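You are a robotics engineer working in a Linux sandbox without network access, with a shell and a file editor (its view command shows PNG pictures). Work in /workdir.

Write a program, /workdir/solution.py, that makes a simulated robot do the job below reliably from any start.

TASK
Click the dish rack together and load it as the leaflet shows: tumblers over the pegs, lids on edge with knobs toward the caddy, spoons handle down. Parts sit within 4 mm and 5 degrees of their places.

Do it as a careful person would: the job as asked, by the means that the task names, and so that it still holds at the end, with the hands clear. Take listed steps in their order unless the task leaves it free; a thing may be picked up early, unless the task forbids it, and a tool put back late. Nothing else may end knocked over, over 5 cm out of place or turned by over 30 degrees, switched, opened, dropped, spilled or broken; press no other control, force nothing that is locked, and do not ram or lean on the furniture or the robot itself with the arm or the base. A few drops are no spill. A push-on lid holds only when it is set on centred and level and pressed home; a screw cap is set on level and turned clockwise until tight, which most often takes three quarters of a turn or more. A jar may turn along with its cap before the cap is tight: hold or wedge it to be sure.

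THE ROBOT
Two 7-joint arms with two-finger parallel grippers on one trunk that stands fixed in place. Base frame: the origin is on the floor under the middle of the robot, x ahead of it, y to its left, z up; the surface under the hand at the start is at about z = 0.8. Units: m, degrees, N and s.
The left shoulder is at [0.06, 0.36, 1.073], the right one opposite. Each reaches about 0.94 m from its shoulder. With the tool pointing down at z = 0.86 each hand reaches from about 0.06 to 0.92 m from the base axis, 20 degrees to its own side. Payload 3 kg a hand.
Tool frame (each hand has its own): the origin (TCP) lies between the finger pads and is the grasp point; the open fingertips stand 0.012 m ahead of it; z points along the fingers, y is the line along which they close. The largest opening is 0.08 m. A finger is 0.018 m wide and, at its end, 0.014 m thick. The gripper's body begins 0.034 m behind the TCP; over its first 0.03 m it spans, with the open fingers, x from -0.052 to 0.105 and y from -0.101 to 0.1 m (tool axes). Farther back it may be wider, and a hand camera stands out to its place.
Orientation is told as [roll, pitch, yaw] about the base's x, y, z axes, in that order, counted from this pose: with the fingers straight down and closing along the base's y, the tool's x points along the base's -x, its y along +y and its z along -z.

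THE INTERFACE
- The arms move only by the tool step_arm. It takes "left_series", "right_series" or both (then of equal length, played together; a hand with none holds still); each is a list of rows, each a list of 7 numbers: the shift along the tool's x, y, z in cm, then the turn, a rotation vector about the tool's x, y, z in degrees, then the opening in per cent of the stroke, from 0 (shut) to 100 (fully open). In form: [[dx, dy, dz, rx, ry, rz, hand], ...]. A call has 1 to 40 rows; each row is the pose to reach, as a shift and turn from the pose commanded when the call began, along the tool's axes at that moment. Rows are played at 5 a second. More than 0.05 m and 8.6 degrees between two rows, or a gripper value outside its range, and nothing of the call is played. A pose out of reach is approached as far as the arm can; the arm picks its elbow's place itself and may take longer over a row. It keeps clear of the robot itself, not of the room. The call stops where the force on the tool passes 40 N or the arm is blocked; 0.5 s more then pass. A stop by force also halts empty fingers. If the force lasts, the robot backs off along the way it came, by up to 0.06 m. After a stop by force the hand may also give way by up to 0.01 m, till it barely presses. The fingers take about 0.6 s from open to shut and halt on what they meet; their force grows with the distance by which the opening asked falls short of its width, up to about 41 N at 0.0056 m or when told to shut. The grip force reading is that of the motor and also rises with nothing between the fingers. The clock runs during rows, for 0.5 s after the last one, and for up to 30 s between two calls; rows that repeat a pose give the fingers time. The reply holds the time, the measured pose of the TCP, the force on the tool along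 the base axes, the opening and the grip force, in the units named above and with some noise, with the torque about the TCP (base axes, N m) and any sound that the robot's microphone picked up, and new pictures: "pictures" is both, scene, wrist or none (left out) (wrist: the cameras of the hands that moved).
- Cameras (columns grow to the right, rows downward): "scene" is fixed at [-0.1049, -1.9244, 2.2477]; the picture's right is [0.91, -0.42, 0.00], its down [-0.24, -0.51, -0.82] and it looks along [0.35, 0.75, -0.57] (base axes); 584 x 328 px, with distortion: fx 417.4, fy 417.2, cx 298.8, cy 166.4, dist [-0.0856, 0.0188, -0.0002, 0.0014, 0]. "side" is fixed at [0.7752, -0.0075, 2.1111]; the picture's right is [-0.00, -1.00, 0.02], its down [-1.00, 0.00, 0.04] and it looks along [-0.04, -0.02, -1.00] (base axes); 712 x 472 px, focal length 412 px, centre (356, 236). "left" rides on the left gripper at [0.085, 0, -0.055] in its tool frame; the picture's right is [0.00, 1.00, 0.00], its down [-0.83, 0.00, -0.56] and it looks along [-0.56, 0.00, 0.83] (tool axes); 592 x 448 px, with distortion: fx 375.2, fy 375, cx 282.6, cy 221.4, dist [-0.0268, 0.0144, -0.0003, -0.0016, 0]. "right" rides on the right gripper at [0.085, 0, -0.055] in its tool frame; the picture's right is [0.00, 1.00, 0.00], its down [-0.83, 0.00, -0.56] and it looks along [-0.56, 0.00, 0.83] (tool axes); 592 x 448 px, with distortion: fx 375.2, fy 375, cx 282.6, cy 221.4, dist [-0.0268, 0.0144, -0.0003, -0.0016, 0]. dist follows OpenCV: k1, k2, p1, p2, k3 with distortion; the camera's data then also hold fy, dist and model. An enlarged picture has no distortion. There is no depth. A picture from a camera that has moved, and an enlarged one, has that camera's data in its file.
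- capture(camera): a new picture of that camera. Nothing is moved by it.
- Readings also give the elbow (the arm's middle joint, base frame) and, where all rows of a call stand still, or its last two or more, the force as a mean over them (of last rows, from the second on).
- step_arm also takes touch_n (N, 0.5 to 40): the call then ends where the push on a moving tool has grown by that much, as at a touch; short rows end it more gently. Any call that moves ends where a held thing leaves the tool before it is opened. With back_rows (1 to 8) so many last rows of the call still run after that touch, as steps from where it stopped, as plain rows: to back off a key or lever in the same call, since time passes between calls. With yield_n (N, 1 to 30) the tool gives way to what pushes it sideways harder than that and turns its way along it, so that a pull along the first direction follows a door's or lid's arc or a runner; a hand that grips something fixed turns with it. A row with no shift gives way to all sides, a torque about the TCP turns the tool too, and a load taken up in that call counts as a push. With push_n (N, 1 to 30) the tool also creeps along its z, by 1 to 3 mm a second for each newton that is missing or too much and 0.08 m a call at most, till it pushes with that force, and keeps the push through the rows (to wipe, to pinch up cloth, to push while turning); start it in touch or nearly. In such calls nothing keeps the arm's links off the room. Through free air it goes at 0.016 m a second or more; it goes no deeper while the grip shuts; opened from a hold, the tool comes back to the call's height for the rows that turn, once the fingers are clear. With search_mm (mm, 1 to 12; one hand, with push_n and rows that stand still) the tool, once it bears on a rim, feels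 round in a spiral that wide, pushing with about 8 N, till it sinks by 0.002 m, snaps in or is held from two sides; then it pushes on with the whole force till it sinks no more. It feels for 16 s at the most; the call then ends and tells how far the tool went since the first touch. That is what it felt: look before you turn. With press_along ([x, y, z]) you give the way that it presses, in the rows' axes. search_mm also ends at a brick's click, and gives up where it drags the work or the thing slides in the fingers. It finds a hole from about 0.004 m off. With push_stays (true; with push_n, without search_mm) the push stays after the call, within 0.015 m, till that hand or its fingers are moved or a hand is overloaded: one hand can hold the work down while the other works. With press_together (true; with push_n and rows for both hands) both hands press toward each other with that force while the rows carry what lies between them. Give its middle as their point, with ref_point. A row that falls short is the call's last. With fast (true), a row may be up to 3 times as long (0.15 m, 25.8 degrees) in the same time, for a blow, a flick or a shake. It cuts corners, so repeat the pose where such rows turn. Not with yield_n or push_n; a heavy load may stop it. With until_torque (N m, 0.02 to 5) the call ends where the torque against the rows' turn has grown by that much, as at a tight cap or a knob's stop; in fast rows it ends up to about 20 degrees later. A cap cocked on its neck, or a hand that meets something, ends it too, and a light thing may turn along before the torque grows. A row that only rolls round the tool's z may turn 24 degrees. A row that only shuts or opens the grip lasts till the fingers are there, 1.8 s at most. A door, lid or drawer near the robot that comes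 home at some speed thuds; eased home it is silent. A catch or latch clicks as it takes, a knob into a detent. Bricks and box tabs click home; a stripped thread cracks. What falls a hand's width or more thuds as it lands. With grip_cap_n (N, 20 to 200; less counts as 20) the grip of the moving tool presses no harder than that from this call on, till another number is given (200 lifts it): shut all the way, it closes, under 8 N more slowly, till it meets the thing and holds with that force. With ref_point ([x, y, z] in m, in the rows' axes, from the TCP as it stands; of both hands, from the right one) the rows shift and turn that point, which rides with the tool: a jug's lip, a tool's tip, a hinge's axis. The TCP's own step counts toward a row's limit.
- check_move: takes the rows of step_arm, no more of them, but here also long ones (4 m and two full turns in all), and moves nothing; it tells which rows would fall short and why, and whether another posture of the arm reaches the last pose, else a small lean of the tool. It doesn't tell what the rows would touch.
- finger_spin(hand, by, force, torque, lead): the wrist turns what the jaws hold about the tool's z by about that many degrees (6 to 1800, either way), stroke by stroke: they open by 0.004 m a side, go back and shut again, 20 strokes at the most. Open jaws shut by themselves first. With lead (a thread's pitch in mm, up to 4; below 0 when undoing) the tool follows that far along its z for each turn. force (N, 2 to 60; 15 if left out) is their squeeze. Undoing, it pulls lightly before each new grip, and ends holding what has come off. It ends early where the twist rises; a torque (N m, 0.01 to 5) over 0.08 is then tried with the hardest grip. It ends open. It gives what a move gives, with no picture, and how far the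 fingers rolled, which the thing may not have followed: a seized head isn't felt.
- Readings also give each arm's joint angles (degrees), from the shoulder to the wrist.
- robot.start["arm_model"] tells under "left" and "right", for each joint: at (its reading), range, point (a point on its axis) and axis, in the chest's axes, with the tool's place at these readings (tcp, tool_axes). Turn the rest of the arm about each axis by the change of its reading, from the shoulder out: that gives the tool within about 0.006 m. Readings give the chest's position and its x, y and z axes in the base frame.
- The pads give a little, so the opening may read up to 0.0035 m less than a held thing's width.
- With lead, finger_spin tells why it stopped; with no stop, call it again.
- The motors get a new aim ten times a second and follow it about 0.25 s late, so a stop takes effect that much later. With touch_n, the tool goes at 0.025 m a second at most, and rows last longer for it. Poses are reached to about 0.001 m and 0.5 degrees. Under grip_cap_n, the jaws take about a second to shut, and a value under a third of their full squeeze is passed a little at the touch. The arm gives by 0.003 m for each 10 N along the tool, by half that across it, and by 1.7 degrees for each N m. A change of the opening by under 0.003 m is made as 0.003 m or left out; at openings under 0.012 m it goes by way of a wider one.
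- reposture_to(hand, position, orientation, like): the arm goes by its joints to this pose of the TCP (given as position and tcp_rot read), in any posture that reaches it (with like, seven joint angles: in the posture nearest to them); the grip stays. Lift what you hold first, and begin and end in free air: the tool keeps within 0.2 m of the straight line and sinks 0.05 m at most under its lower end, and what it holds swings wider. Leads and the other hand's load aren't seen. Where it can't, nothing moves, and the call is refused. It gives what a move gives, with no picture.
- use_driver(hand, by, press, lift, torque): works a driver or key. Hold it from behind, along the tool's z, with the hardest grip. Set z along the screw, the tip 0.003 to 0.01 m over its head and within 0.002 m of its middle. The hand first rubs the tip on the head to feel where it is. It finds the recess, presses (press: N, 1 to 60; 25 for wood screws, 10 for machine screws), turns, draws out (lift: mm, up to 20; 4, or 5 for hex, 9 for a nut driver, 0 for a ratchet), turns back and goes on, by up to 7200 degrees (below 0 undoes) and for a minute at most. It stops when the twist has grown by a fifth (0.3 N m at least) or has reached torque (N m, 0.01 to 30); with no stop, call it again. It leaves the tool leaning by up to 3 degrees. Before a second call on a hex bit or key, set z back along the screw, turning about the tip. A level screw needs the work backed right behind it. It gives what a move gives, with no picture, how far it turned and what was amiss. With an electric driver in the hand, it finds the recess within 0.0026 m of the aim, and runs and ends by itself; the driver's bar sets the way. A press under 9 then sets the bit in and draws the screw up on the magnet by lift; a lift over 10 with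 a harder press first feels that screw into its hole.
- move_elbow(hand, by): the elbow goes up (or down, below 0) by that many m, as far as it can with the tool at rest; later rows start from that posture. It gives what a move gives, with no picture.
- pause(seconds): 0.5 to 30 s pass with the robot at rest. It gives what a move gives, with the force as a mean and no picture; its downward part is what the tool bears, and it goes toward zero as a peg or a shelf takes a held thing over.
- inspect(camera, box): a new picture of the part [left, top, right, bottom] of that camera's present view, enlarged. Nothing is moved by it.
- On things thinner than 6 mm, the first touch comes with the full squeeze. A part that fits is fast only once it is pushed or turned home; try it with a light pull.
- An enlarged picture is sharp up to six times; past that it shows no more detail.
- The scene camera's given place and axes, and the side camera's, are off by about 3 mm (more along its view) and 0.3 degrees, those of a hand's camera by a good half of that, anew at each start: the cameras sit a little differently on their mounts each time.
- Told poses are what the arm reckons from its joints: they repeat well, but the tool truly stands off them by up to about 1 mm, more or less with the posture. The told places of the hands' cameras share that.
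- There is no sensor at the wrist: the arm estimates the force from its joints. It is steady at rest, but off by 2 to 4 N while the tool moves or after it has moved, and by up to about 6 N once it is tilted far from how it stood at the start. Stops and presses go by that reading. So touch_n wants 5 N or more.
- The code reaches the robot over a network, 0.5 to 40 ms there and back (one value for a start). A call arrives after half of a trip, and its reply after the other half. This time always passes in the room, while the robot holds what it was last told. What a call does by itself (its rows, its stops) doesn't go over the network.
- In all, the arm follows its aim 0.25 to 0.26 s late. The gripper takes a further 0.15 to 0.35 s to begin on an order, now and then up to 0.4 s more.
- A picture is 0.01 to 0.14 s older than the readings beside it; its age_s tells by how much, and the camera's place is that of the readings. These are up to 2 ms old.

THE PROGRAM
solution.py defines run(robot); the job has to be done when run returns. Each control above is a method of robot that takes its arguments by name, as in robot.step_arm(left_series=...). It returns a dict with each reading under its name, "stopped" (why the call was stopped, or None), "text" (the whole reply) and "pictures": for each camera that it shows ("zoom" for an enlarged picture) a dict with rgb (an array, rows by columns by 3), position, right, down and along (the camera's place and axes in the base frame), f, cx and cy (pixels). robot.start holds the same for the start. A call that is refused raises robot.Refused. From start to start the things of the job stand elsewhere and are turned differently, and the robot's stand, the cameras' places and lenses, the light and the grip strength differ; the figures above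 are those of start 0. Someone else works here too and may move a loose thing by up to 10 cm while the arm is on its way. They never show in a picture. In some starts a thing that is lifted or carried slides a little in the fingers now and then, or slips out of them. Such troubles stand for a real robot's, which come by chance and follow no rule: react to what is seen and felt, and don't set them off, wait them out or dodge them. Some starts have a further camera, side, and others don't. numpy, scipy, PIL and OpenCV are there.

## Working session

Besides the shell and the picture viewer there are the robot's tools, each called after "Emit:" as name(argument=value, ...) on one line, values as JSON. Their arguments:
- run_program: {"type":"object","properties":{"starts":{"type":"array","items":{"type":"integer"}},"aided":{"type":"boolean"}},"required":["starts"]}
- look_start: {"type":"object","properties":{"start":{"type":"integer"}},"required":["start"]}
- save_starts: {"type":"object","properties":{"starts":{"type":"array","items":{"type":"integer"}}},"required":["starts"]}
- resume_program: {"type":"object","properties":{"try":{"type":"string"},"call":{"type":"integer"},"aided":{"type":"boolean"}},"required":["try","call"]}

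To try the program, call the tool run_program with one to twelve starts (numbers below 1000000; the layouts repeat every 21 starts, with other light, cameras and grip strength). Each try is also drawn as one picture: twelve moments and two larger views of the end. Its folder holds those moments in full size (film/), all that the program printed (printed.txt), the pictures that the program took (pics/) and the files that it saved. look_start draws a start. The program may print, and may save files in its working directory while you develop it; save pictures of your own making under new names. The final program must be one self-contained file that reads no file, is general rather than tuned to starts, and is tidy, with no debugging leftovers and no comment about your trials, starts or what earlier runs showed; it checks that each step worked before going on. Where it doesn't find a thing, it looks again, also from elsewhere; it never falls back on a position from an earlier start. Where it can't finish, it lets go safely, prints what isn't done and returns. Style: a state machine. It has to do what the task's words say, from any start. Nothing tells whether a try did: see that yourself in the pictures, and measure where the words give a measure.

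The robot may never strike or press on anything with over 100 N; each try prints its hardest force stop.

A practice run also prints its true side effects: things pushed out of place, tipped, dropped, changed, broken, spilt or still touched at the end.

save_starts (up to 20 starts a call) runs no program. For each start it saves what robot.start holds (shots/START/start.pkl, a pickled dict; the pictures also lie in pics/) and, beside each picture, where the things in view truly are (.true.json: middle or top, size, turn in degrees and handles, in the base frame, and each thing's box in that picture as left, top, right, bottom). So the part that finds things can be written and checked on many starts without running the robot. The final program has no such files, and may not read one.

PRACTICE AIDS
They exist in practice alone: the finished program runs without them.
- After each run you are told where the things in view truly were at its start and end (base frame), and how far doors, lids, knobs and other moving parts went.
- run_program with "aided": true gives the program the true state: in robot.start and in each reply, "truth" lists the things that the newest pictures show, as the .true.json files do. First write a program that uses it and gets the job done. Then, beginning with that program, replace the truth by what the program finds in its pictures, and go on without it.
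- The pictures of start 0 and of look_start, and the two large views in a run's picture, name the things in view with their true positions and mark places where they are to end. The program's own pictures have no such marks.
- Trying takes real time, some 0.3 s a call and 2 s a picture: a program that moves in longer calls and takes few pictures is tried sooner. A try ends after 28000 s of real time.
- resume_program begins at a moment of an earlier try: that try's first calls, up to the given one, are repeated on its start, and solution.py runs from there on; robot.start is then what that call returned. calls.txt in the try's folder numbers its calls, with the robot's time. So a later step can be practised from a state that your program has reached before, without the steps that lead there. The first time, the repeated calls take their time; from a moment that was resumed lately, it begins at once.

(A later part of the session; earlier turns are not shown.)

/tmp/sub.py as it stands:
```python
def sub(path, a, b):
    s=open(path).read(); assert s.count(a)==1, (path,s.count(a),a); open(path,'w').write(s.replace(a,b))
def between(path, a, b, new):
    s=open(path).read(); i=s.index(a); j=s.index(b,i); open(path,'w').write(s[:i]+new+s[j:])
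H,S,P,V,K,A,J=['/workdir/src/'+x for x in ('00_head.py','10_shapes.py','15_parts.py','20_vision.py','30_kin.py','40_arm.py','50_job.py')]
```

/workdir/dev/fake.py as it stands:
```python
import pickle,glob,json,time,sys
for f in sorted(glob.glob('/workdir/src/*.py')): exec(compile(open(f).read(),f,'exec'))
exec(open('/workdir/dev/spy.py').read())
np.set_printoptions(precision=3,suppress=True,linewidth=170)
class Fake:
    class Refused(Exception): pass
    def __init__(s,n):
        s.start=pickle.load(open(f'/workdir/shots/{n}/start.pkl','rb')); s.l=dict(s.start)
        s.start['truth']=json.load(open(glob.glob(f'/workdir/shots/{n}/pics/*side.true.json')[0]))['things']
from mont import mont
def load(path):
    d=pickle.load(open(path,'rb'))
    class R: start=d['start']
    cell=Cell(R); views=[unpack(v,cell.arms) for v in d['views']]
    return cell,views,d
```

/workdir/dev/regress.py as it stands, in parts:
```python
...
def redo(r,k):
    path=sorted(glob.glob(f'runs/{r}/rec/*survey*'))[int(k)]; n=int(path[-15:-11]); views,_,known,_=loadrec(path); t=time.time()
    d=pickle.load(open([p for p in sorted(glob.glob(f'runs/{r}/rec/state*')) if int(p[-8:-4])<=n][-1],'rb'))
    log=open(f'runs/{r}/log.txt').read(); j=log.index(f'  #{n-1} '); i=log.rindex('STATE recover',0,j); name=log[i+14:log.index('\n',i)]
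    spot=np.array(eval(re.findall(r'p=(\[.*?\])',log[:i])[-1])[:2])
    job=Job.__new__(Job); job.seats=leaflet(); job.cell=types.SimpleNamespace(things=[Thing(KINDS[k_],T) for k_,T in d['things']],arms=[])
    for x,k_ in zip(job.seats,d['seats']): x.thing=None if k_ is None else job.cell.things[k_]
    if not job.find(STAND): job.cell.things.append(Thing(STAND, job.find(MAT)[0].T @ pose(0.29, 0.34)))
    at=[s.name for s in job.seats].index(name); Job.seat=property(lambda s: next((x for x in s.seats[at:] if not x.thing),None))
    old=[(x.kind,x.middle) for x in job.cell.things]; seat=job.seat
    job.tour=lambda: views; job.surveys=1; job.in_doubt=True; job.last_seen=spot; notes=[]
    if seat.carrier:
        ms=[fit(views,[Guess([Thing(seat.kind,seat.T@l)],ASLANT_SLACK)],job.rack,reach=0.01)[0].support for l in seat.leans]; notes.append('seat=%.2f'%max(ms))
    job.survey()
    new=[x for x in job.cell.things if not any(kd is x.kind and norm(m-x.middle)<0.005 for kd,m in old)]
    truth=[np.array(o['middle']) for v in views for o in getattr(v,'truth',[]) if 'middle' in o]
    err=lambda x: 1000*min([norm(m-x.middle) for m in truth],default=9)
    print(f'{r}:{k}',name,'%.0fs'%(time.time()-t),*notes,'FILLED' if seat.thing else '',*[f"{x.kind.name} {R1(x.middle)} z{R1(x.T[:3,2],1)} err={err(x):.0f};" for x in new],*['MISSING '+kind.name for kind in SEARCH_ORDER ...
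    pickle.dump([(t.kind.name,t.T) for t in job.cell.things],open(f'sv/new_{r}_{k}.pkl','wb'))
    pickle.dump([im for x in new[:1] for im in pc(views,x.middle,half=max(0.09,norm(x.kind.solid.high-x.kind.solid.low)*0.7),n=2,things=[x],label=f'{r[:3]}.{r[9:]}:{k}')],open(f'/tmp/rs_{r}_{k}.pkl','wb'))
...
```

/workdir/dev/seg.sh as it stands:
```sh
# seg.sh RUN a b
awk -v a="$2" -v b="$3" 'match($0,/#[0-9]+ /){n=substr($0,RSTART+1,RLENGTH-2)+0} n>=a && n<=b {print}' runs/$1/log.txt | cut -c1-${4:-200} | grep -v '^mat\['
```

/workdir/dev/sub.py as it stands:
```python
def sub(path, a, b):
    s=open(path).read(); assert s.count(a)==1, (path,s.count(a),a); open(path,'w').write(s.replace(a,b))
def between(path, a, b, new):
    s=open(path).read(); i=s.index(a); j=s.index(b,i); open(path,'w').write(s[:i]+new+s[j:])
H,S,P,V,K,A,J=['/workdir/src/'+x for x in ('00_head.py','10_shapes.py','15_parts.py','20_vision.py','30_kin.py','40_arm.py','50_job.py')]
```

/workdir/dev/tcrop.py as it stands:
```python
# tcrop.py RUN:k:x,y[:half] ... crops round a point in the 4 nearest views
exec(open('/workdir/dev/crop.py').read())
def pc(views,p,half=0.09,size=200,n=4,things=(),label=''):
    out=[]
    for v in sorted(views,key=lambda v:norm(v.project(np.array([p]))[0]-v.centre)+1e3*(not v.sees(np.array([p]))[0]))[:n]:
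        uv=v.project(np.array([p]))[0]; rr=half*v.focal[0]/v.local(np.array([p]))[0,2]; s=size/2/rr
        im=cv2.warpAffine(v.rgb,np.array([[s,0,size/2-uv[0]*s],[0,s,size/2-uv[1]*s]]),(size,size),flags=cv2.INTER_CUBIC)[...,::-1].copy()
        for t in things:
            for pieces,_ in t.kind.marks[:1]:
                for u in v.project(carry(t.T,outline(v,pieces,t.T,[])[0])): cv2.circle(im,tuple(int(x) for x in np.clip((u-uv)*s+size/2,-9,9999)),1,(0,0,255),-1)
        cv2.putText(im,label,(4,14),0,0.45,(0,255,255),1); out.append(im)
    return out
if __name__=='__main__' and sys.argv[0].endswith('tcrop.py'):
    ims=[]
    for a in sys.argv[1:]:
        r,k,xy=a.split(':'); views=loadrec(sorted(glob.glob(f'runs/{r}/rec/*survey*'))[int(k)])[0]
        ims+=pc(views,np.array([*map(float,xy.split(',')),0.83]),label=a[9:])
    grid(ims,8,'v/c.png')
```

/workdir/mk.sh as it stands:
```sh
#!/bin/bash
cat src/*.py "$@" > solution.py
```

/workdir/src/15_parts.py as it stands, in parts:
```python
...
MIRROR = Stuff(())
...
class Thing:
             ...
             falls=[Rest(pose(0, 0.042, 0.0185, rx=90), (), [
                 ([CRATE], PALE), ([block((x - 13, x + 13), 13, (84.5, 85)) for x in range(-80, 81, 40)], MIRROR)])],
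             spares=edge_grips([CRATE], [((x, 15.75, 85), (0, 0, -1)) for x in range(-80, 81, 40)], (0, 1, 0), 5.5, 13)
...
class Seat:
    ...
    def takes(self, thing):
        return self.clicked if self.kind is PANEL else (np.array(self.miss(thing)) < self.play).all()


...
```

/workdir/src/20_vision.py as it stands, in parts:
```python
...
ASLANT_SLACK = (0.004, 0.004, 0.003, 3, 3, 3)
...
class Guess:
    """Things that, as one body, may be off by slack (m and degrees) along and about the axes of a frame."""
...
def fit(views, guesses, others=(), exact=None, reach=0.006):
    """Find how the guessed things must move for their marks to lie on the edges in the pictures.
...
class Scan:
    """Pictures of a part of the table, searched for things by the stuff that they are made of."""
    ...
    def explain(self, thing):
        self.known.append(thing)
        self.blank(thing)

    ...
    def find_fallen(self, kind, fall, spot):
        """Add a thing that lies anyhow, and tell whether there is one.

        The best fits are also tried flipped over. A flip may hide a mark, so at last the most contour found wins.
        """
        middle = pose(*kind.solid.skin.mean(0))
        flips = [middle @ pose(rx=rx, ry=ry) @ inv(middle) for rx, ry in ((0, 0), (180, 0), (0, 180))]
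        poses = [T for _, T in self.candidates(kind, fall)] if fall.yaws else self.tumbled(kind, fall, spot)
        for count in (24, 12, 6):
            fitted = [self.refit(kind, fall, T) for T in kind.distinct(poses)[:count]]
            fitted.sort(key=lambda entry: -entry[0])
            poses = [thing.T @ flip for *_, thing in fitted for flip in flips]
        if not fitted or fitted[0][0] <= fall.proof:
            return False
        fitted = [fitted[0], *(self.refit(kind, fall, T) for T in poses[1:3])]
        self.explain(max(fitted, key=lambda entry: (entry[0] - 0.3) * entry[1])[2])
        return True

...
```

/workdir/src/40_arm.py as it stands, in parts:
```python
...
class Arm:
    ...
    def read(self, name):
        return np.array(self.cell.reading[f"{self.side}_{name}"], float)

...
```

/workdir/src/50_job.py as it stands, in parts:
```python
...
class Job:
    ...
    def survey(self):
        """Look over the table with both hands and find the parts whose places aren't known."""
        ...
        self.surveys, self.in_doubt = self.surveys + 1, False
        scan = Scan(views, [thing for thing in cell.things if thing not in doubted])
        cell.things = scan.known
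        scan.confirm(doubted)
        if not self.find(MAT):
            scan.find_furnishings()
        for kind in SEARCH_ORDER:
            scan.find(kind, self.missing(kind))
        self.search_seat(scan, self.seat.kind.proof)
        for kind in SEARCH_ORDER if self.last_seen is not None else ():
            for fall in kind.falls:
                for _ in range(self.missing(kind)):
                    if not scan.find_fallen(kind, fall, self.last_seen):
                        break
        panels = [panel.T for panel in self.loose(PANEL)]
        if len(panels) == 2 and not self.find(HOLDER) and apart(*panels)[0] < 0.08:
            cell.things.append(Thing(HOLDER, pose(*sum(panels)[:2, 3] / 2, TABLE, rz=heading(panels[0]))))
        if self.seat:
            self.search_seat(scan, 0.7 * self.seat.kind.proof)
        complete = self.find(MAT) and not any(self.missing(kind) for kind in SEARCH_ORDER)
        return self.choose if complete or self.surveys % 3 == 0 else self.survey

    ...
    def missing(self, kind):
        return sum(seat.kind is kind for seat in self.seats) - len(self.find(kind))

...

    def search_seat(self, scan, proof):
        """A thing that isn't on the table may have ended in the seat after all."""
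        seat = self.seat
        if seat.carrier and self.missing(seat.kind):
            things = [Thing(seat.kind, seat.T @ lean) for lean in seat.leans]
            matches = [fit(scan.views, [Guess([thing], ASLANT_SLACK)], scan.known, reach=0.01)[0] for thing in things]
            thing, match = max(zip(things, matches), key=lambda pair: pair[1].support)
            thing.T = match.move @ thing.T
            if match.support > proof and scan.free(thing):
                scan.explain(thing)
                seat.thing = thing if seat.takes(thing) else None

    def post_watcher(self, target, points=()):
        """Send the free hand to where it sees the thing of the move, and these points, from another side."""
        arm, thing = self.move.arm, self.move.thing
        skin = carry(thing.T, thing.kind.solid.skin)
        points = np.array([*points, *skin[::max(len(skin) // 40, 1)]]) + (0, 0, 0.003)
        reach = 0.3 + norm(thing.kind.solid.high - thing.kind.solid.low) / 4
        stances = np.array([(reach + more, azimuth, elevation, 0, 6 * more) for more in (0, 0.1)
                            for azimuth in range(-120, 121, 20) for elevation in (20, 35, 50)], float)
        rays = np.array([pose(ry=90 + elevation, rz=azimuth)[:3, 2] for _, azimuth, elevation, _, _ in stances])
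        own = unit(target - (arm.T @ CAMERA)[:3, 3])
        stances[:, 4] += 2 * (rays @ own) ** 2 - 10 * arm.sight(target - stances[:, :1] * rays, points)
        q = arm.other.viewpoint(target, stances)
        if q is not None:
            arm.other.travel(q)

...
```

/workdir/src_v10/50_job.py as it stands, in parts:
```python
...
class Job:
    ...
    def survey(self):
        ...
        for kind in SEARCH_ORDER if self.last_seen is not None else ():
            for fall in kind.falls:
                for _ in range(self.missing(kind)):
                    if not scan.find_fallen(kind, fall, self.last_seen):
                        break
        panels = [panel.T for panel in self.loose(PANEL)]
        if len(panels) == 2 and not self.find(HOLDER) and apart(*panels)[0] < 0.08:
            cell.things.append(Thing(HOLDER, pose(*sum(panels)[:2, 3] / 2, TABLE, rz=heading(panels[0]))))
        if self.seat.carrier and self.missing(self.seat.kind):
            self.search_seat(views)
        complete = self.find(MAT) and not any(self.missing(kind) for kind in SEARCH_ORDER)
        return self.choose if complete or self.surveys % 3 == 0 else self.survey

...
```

```bash
sort /tmp/r0.txt /tmp/r1.txt | cut -c1-220
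```

```text
042_start0:1 end panel 1 16s seat=0.11  panel [582.7 164.2 876.7] z[-0.0 0.0 1.0] err=9000;
042_start0:12 spoon 1 8s seat=0.09  spoon [544.3 -101.5 805.6] z[1.0 0.1 -0.0] err=9000;
042_start0:3 tumbler 3 58s seat=0.68  MISSING tumbler
042_start0:4 basket 56s seat=0.10  basket [808.4 316.2 838.0] z[-0.0 -0.0 1.0] err=9000;
042_start0:5 lid 1 13s seat=0.71 FILLED large lid [769.9 102.0 1037.0] z[-0.1 -1.0 -0.2] err=9000;
042_start0:6 lid 4 10s seat=0.31  small lid [684.8 -580.0 822.5] z[-0.0 -0.0 1.0] err=9000;
042_start0:7 lid 4 45s seat=0.59 FILLED small lid [756.7 -104.2 1019.9] z[-0.1 -1.0 -0.2] err=9000;
042_start0:8 caddy 59s seat=0.42  caddy [748.0 -188.3 1035.6] z[-0.1 -0.8 0.5] err=9000;
042_start12:1 tumbler 6 55s seat=0.73  MISSING tumbler
042_start12:2 lid 1 50s seat=0.56  MISSING large lid
042_start13:1 tumbler 5 66s seat=0.60  tumbler [708.6 -35.1 854.5] z[0.0 -0.0 1.0] err=9000;
042_start14:1 tumbler 1 62s seat=0.58  MISSING tumbler
042_start14:3 lid 3 47s seat=0.61 FILLED small lid [770.2 -135.5 1021.2] z[0.0 -1.0 -0.1] err=9000;
042_start14:4 lid 4 49s seat=0.63 FILLED small lid [770.6 -206.1 1020.4] z[-0.0 -1.0 -0.2] err=9000;
042_start14:5 caddy 9s seat=0.89 FILLED caddy [770.7 -274.8 1003.3] z[-0.0 0.0 1.0] err=9000;
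042_start14:6 caddy 64s seat=0.31  caddy [764.0 448.1 819.2] z[-1.0 -0.0 0.0] err=9000;
042_start15:1 tumbler 2 58s seat=0.55  MISSING tumbler
042_start15:2 lid 2 15s seat=0.68 FILLED large lid [761.6 -85.9 1038.7] z[-0.0 -1.0 -0.1] err=9000;
042_start15:3 lid 3 10s seat=0.66 FILLED small lid [761.7 -155.5 1019.7] z[0.0 -1.0 -0.2] err=9000;
042_start15:4 caddy 10s seat=0.98 FILLED caddy [759.0 -294.8 1003.0] z[0.0 0.0 1.0] err=9000;
042_start15:5 caddy 65s seat=0.24  caddy [773.3 331.8 818.7] z[-1.0 -0.2 0.0] err=9000;
042_start16:2 tumbler 1 71s seat=0.73  MISSING tumbler
042_start16:5 tumbler 2 66s seat=0.22  tumbler [880.9 -791.8 840.2] z[-0.6 0.8 0.2] err=9000; tumbler [427.5 141.7 838.5] z[-0.3 0.6 -0.8] err=9000;
042_start17:1 tumbler 1 63s seat=0.67  MISSING tumbler
042_start17:2 lid 1 62s seat=0.64 FILLED large lid [758.9 32.8 1036.6] z[0.0 -1.0 -0.2] err=9000;
042_start17:3 lid 4 44s seat=0.64  small lid [796.0 -172.8 1029.1] z[0.0 -1.0 -0.1] err=9000;
042_start17:7 caddy 78s seat=0.30  caddy [760.3 -241.8 1026.4] z[-0.3 -0.0 1.0] err=9000; MISSING small lid
042_start17:9 spoon 2 43s seat=0.25  spoon [503.9 -378.2 809.2] z[-0.7 0.7 -0.0] err=9000; MISSING small lid
042_start18:1 tumbler 5 71s seat=0.68  MISSING tumbler
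042_start18:2 lid 2 65s seat=0.26  large lid [806.7 -28.5 1051.2] z[-0.0 -1.0 0.2] err=9000;
042_start18:4 lid 4 11s seat=0.66 FILLED small lid [770.1 -186.3 1020.4] z[0.0 -1.0 -0.2] err=9000;
042_start18:5 caddy 51s seat=0.27  caddy [768.2 -269.9 1036.3] z[0.0 -0.8 0.6] err=9000;
042_start18:6 caddy 78s seat=0.19  caddy [726.7 192.0 818.4] z[-1.0 -0.3 0.0] err=9000;
042_start19:1 tumbler 1 14s seat=0.70  tumbler [822.2 16.5 854.6] z[-0.0 0.0 1.0] err=9000;
042_start19:2 tumbler 4 10s seat=0.15  tumbler [493.1 -478.5 843.3] z[0.0 -0.0 1.0] err=9000;
042_start19:3 basket 50s seat=0.12  basket [858.6 327.8 837.6] z[-0.0 0.0 1.0] err=9000;
042_start19:4 lid 1 16s seat=0.66 FILLED large lid [782.0 42.6 1036.1] z[-0.0 -1.0 -0.1] err=9000;
042_start19:6 lid 4 46s seat=0.63 FILLED small lid [780.3 -165.5 1019.4] z[-0.0 -1.0 -0.2] err=9000;
042_start19:7 caddy 50s seat=0.27  caddy [779.8 -214.8 1032.7] z[-0.0 -0.9 -0.5] err=9000;
042_start1:1 tumbler 2 12s seat=0.24  tumbler [470.5 -418.4 843.9] z[0.0 0.0 1.0] err=9000;
042_start1:12 lid 2 85s seat=0.32  large lid [755.7 346.1 821.9] z[0.3 0.4 -0.9] err=9000; MISSING large lid
042_start1:13 caddy 88s seat=0.14  caddy [576.6 433.3 842.3] z[-0.0 0.0 1.0] err=9000; large lid [747.4 340.4 813.7] z[0.1 0.4 -0.9] err=9000; MISSING large lid
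042_start1:2 tumbler 3 41s seat=0.67  tumbler [431.1 145.4 832.0] z[-0.2 -0.9 -0.3] err=9000;
042_start1:5 lid 1 50s seat=0.24  large lid [724.6 85.4 1035.5] z[-0.0 -0.0 1.0] err=9000;
042_start1:6 lid 1 57s seat=0.23  MISSING large lid
042_start1:9 lid 2 83s seat=0.33  large lid [757.9 346.1 817.6] z[0.4 -0.3 -0.9] err=9000; MISSING large lid
042_start20:1 tumbler 2 32s seat=0.21  tumbler [834.7 -144.3 839.3] z[0.3 -1.0 -0.1] err=9000;
042_start2:1 tumbler 5 67s seat=0.64  MISSING tumbler
042_start2:2 lid 1 14s seat=0.67 FILLED large lid [760.7 44.3 1038.5] z[0.0 -1.0 -0.1] err=9000;
042_start2:3 lid 4 10s seat=0.66 FILLED small lid [761.2 -164.3 1019.8] z[0.0 -1.0 -0.2] err=9000;
```

```bash
cd /workdir && kill -- -$(cat /tmp/bash_jobs.1000/e793c433c311/pid) 2>/dev/null; python - <<'EOF'
exec(open('/workdir/dev/sub.py').read())
sub(P, "13, (84.5, 85)) for x in range(-80, 81, 40)], MIRROR)])],", "13, (83.9, 84.1)) for x in range(-80, 81, 40)], MIRROR)])],")
sub(V, "(entry[0] - 0.3) * entry[1]", "(entry[0] - 0.25) * entry[1]")
sub(J, '''        self.search_seat(scan, self.seat.kind.proof)
''', '''        if self.seat.carrier and self.missing(self.seat.kind):
            self.search_seat(scan)
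''')
sub(J, '''        if self.seat:
            self.search_seat(scan, 0.7 * self.seat.kind.proof)
''', '')
between(J, '    def search_seat', '    def post_watcher', '''    def search_seat(self, scan):
        """A thing that doesn't stand on the table may have ended in the seat after all."""
        seat = self.seat
        things = [Thing(seat.kind, seat.T @ lean) for lean in seat.leans]
        matches = [fit(scan.views, [Guess([thing], ASLANT_SLACK)], scan.known, reach=0.01)[0] for thing in things]
        thing, match = max(zip(things, matches), key=lambda pair: pair[1].support)
        if match.support > 0.75 * seat.kind.proof:
            thing.T = match.move @ thing.T
            scan.explain(thing)
            if seat.takes(thing):
                seat.thing = thing

''')
s=open('/workdir/dev/regress.py').read()
s=s.replace("    job.survey()\n","""    calls=[]; _refit=Scan.refit; _ff=Scan.find_fallen
    def refit(s,*a): calls.append(_refit(s,*a)); return calls[-1]
    def ff(s,kind,*a):
        n=len(calls); ok=_ff(s,kind,*a)
        if len(calls)>n: notes.append('<'+(' '.join('%.2f/%d%s'%(c[0],c[1],'*'*(c[2] is s.known[-1])) for c in [max(calls[-8:-2],key=lambda c:c[0]),*calls[-2:]]) if ok else '%.2f'%max(c[0] for c in calls[n:]))+'>')
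        return ok
    Scan.refit,Scan.find_fallen=refit,ff
    try: job.survey()
    finally: Scan.refit,Scan.find_fallen=_refit,_ff
""").replace(' err={err(x):.0f};',';')
open('/workdir/dev/regress.py','w').write(s)
EOF
./mk.sh; (OMP_NUM_THREADS=1 python dev/regress.py 0/2 > /tmp/r0.txt 2>&1 & OMP_NUM_THREADS=1 python dev/regress.py 1/2 > /tmp/r1.txt 2>&1; wait) > /dev/null 2>&1 &
sleep 5; echo started
```

```text
started
```

```bash
cd /workdir && bash dev/seg.sh 042_start15 574 628 170 | grep -v "^STATE" | head -70
```

```text
  #574 t=1185.4 r repo p=[0.7172, -0.3711, 1.2585] r=[-11.3, 14.6, 100.3] F=[-0.8, 0.0, 0.6] w=0.0799
  #576 t=1189.1 r repo p=[0.3215, -0.5791, 1.2486] r=[0.2, -9.9, -40.3] F=[1.3, -2.8, 0.4] w=0.0799
survey 5 missing []
#576 caddy HAND r39/18 [758.9 -294.8 1003.0] [638.3 129.5 1159.5]
  #577 t=1219.8 l repo p=[0.3718, 0.4986, 1.2489] r=[0.1, -10.2, 24.0] F=[1.1, -0.8, -1.7] w=0.0799
  #578 t=1222.7 r repo p=[0.6994, -0.2943, 1.1397] r=[-0.2, 0.0, 0.0] F=[0.5, -2.3, 0.7] w=0.0799
    fit@579 approach caddy [0.3 -0.5 0.0] [0.0 0.0 0.0] s=0.98 n=71
  #580 t=1224.6 r step p=[0.6984, -0.2955, 1.0744] r=[0.1, 0.3, 0.0] F=[0.3, -2.2, 0.6] w=0.0531
    fit@581 approach caddy [0.0 0.6 0.0] [0.0 -0.0 0.0] s=0.85 n=82
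  #582 t=1227.2 r step p=[0.6999, -0.2946, 1.04] r=[-0.2, 0.0, 0.0] F=[-0.1, -3.3, 2.7] w=0.0531
  #583 t=1229.1 r step p=[0.6999, -0.2948, 1.0399] r=[-0.3, 0.0, 0.0] F=[-0.1, -3.2, 2.4] w=0.037
  #584 t=1230.0 r step p=[0.7, -0.2948, 1.0487] r=[-0.2, 0.2, 0.0] F=[0.2, -2.7, 0.5] w=0.037
  #585 t=1231.5 r step p=[0.6992, -0.2944, 1.1309] r=[-0.2, 0.1, 0.0] F=[-0.6, -1.4, 0.6] w=0.037
  #586 t=1236.1 r repo p=[0.671, -0.2092, 1.2618] r=[-0.6, -7.5, 23.5] F=[0.1, 0.8, 1.0] w=0.037
  #587 t=1239.2 r repo p=[0.6358, 0.0805, 1.1233] r=[-2.3, -31.0, 86.3] F=[0.5, -0.5, -0.7] w=0.037
  #588 t=1242.6 l repo p=[0.5348, 0.24, 1.349] r=[0.1, -5.6, -39.7] F=[1.6, 0.6, -1.6] w=0.0799
    fit@589 hand_over caddy [0.4 -0.7 0.4] [-0.2 -0.0 0.3] s=0.90 n=85
  #591 t=1247.7 l repo p=[0.6525, 0.3182, 1.2248] r=[3.3, -58.8, -97.6] F=[-0.1, 0.9, 1.4] w=0.0799
    fit@592 hand_over caddy [-0.2 0.3 -0.2] [0.1 0.1 -0.2] s=0.87 n=77
  #594 t=1250.0 l step p=[0.6485, 0.2634, 1.1908] r=[4.0, -59.2, -98.4] F=[0.9, 2.3, 1.9] w=0.0531
    fit@595 hand_over caddy [0.2 -0.9 -0.3] [-0.0 -0.0 -0.2] s=0.78 n=73
    fit@595 hand_over caddy [0.3 -0.9 -0.3] [-0.0 5.0 -0.2] s=0.78 n=75
    fit@595 hand_over caddy [0.2 -0.9 -0.3] [-0.0 -5.0 -0.2] s=0.78 n=74
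    fit@595 hand_over caddy [0.3 -0.9 -0.3] [-0.0 10.0 -0.2] s=0.79 n=76
    fit@595 hand_over caddy [-2.7 -0.5 4.9] [-0.1 -1.0 -0.1] s=0.25 n=23
    fit@595 hand_over caddy [-0.1 -0.0 -0.0] [-0.0 0.0 -0.0] s=0.79 n=74
  #597 t=1253.2 l step p=[0.6473, 0.2321, 1.1723] r=[3.1, -59.0, -97.1] F=[0.5, 1.9, 0.8] w=0.0531
  #598 t=1255.3 l step p=[0.6471, 0.2324, 1.1721] r=[3.1, -59.0, -97.2] F=[0.7, 1.9, 0.8] w=0.0371
  #599 t=1256.6 r step p=[0.6355, 0.0808, 1.1238] r=[-2.2, -31.1, 86.1] F=[0.1, 0.8, 1.6] w=0.0531
  #600 t=1258.4 r step p=[0.6287, 0.0297, 1.2093] r=[-2.2, -31.1, 86.1] F=[0.6, 1.5, 1.1] w=0.0531
  #601 t=1259.7 r step p=[0.6286, 0.03, 1.2091] r=[-2.2, -31.1, 86.1] F=[0.5, 1.4, 1.4] w=0.0799
  #602 t=1262.6 r repo p=[0.3211, -0.5802, 1.2494] r=[0.1, -9.9, -40.0] F=[0.8, -0.4, 0.9] w=0.0799
  #603 t=1265.0 l repo p=[0.6553, 0.3351, 1.0294] r=[3.1, -58.8, -97.1] F=[0.0, 0.3, 2.1] w=0.037
  #604 t=1269.8 l repo p=[0.641, 0.3172, 1.0503] r=[-28.9, 33.2, 54.1] F=[0.1, 0.5, -0.9] w=0.037
  #605 t=1273.3 r repo p=[0.4965, -0.0811, 1.2721] r=[0.1, -18.0, 35.5] F=[0.9, 0.2, 0.5] w=0.0799
  #606 t=1275.0 r repo p=[0.5551, 0.0849, 1.1618] r=[0.1, -20.7, 59.9] F=[0.1, -0.8, 1.1] w=0.0799
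    fit@607 hand_over caddy [-0.1 -1.2 1.2] [0.0 0.3 -1.9] s=0.93 n=92
  #609 t=1279.7 r repo p=[0.5844, 0.1444, 1.0421] r=[-52.9, 23.7, 161.2] F=[0.4, -0.3, 0.0] w=0.0799
    fit@610 hand_over caddy [-0.0 -0.6 -1.3] [0.1 -0.2 1.8] s=0.99 n=97
  #612 t=1282.1 r step p=[0.6189, 0.1896, 1.0069] r=[-53.4, 24.2, 160.9] F=[0.3, -0.7, -0.1] w=0.0225
    fit@613 hand_over caddy [-0.4 0.2 0.2] [-0.1 -0.1 0.0] s=0.90 n=82
  #615 t=1285.2 r step p=[0.6353, 0.2102, 0.9865] r=[-53.5, 24.2, 160.8] F=[-2.6, -5.2, 0.9] w=0.0221
  #616 t=1286.5 r step p=[0.6353, 0.2119, 0.9875] r=[-53.1, 24.1, 161.0] F=[-1.3, -1.1, 2.7] w=0.0
TROUBLE the jaws missed the caddy
  #617 t=1287.9 r step p=[0.636, 0.2097, 0.9846] r=[-53.0, 24.0, 161.0] F=[-1.1, -3.9, -1.2] w=0.0216
  #618 t=1289.3 r step p=[0.6064, 0.1718, 1.0191] r=[-53.1, 24.1, 160.9] F=[-0.5, 1.0, 0.4] w=0.022
  #619 t=1292.0 r repo p=[0.5345, -0.0161, 1.2533] r=[-39.6, 16.9, 120.8] F=[0.7, 0.3, 0.3] w=0.022
  #620 t=1294.7 r repo p=[0.3209, -0.579, 1.249] r=[0.1, -10.1, -40.0] F=[1.1, -0.6, 0.4] w=0.022
  #621 t=1302.7 l repo p=[0.6592, 0.3364, 1.0301] r=[3.1, -58.7, -97.6] F=[1.4, 1.0, 1.2] w=0.037
  #622 t=1304.8 l repo p=[0.6469, 0.2346, 1.1727] r=[3.6, -58.8, -97.9] F=[0.7, 0.7, -0.2] w=0.037
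    fit@623 set_down caddy [0.2 0.1 -0.4] [1.3 2.4 -0.7] s=0.21 n=15
    fit@623 set_down caddy [-0.7 1.2 0.5] [-0.3 -2.2 0.2] s=0.41 n=38
    fit@623 set_down caddy [0.0 0.1 -0.5] [1.4 -2.5 -0.8] s=0.21 n=15
    fit@623 set_down caddy [-0.5 1.2 0.6] [-0.3 2.7 0.2] s=0.40 n=36
    fit@623 set_down caddy [1.2 0.2 1.1] [0.7 -3.9 -0.1] s=0.16 n=11
    fit@623 set_down caddy [-0.2 0.0 0.0] [-0.0 0.0 -0.0] s=0.40 n=36
  #624 t=1307.9 l step p=[0.6452, 0.2341, 1.1976] r=[2.9, -51.8, -96.8] F=[1.2, -0.1, -1.0] w=0.037
  #625 t=1310.7 l step p=[0.6466, 0.2347, 1.1675] r=[1.8, -51.8, -96.0] F=[0.9, 0.7, 0.1] w=0.037
  #626 t=1312.1 l step p=[0.6466, 0.2347, 1.1676] r=[1.8, -51.8, -96.0] F=[0.6, 1.1, 1.1] w=0.0531 heard: thud
  #627 t=1313.6 l step p=[0.6525, 0.3205, 1.2192] r=[1.8, -51.7, -96.0] F=[0.9, 0.3, 0.8] w=0.0531
  #628 t=1315.0 l step p=[0.6528, 0.3207, 1.2188] r=[1.8, -51.8, -96.0] F=[0.4, 0.8, 1.1] w=0.0799
```

```bash
cd /workdir && ps aux | grep -v grep | grep -E "regress|sim.py" ; wc -l /tmp/r0.txt /tmp/r1.txt; tail -n 30 /tmp/r0.txt; tail -n 30 /tmp/r1.txt; cat dev/regress.py
```

```text
   5 /tmp/r0.txt
   6 /tmp/r1.txt
  11 total
031_start0:1 tumbler 2 63s seat=0.21 <0.52/1036* 0.00/992 0.00/1012>  spoon [578.5 -259.5 808.9] z[0.8 0.6 -0.0]; tumbler [658.3 -311.8 828.7] z[0.4 -0.9 -0.1];
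031_start1:2 tumbler 5 11s seat=0.16  tumbler [600.3 -483.9 844.0] z[0.0 -0.0 1.0];
031_start19:1 caddy 68s seat=0.17 <1.00/1177 0.76/1981 0.76/1982*>  caddy [555.4 398.4 830.2] z[0.2 -0.9 0.4];
031_start7:1 end panel 1 16s seat=0.10  basket [847.3 273.6 837.8] z[0.0 -0.0 1.0]; panel [540.4 188.6 877.1] z[-0.0 0.0 1.0];
031_start8:1 lid 3 18s seat=0.52 FILLED spoon [462.0 -92.6 804.8] z[1.0 0.0 -0.0]; small lid [761.7 -102.6 1022.7] z[0.0 -1.0 -0.1];
031_start1:1 tumbler 1 24s seat=0.22  tumbler [613.3 -445.8 844.2] z[0.0 0.0 1.0];
031_start1:3 spoon 2 14s seat=0.42  spoon [546.4 -306.4 805.0] z[1.0 -0.3 -0.0];
031_start31:2 tumbler 6 10s seat=0.13  tumbler [451.9 -651.1 843.6] z[0.0 -0.0 1.0];
031_start7:2 tumbler 1 46s seat=0.24 <0.76/393* 0.00/592 0.00/594>  tumbler [750.5 -295.5 823.3] z[1.0 0.1 -0.0];
031_start8:3 caddy 10s seat=0.23  caddy [762.5 223.2 842.9] z[-0.0 -0.0 1.0];
032_start1:1 end panel 2 62s seat=0.09 <0.83/1377* 0.50/1371 0.50/1374>  panel [764.6 -124.0 865.0] z[1.0 0.0 -0.0];
# regress.py part/of [cases]: redo the surveys that followed a trouble
exec(open('/workdir/dev/tcrop.py').read().split("if __name__")[0])
import re, types
def cases():
    out=[]
    for d in sorted(glob.glob('runs/0[345]*')):
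        r=os.path.basename(d)
        if int(r[:3])<31 or not os.path.exists(d+'/log.txt'): continue
        log=open(d+'/log.txt').read(); paths=sorted(glob.glob(d+'/rec/*survey*')); last=None
        for k,p in enumerate(paths):
            n=int(p[-15:-11]); j=log.find(f'  #{n-1} ')
            if j<0 or 'STATE recover' not in log[:j]: continue
            i=log.rindex('STATE recover',0,j); msg=log[:i].splitlines()[-1]
            if i!=last and ('left the hand' in msg or 'TROUBLE' not in msg or 'missed' in msg or "isn't seen" in msg): out.append(f'{r}:{k}')
            last=i
    return out
def redo(r,k):
    path=sorted(glob.glob(f'runs/{r}/rec/*survey*'))[int(k)]; n=int(path[-15:-11]); views,_,known,_=loadrec(path); t=time.time()
    d=pickle.load(open([p for p in sorted(glob.glob(f'runs/{r}/rec/state*')) if int(p[-8:-4])<=n][-1],'rb'))
    log=open(f'runs/{r}/log.txt').read(); j=log.index(f'  #{n-1} '); i=log.rindex('STATE recover',0,j); name=log[i+14:log.index('\n',i)]
    spot=np.array(eval(re.findall(r'p=(\[.*?\])',log[:i])[-1])[:2])
    job=Job.__new__(Job); job.seats=leaflet(); job.cell=types.SimpleNamespace(things=[Thing(KINDS[k_],T) for k_,T in d['things']],arms=[])
    for x,k_ in zip(job.seats,d['seats']): x.thing=None if k_ is None else job.cell.things[k_]
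    if not job.find(STAND): job.cell.things.append(Thing(STAND, job.find(MAT)[0].T @ pose(0.29, 0.34)))
    at=[s.name for s in job.seats].index(name); Job.seat=property(lambda s: next((x for x in s.seats[at:] if not x.thing),None))
    old=[(x.kind,x.middle) for x in job.cell.things]; seat=job.seat
    job.tour=lambda: views; job.surveys=1; job.in_doubt=True; job.last_seen=spot; notes=[]
    if seat.carrier:
        ms=[fit(views,[Guess([Thing(seat.kind,seat.T@l)],ASLANT_SLACK)],job.rack,reach=0.01)[0].support for l in seat.leans]; notes.append('seat=%.2f'%max(ms))
    calls=[]; _refit=Scan.refit; _ff=Scan.find_fallen
    def refit(s,*a): calls.append(_refit(s,*a)); return calls[-1]
    def ff(s,kind,*a):
        n=len(calls); ok=_ff(s,kind,*a)
        if len(calls)>n: notes.append('<'+(' '.join('%.2f/%d%s'%(c[0],c[1],'*'*(c[2] is s.known[-1])) for c in [max(calls[-8:-2],key=lambda c:c[0]),*calls[-2:]]) if ok else '%.2f'%max(c[0] for c in calls[n:]))+'>')
        return ok
    Scan.refit,Scan.find_fallen=refit,ff
    try: job.survey()
    finally: Scan.refit,Scan.find_fallen=_refit,_ff
    new=[x for x in job.cell.things if not any(kd is x.kind and norm(m-x.middle)<0.005 for kd,m in old)]
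    truth=[np.array(o['middle']) for v in views for o in getattr(v,'truth',[]) if 'middle' in o]
    err=lambda x: 1000*min([norm(m-x.middle) for m in truth],default=9)
    print(f'{r}:{k}',name,'%.0fs'%(time.time()-t),*notes,'FILLED' if seat.thing else '',*[f"{x.kind.name} {R1(x.middle)} z{R1(x.T[:3,2],1)};" for x in new],*['MISSING '+kind.name for kind in SEARCH_ORDER if job.missing(kind)],flush=True)
    pickle.dump([(t.kind.name,t.T) for t in job.cell.things],open(f'sv/new_{r}_{k}.pkl','wb'))
    pickle.dump([im for x in new[:1] for im in pc(views,x.middle,half=max(0.09,norm(x.kind.solid.high-x.kind.solid.low)*0.7),n=2,things=[x],label=f'{r[:3]}.{r[9:]}:{k}')],open(f'/tmp/rs_{r}_{k}.pkl','wb'))
if sys.argv[1]=='list': print(len(cases()),*cases())
elif sys.argv[1]=='show': grid([im for a in sys.argv[2:] for im in pickle.load(open('/tmp/rs_%s_%s.pkl'%tuple(a.split(':')),'rb'))],8,'v/c.png')
else:
    a,b=map(int,sys.argv[1].split('/'))
    for c in ([c for c in cases() if any(c.startswith(p) for p in sys.argv[2:])] if sys.argv[2:] else cases())[a::b]:
        try: redo(*c.split(':'))
        except Exception as e: import traceback; print(c,'ERROR',traceback.format_exc()[-300:],flush=True)
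```

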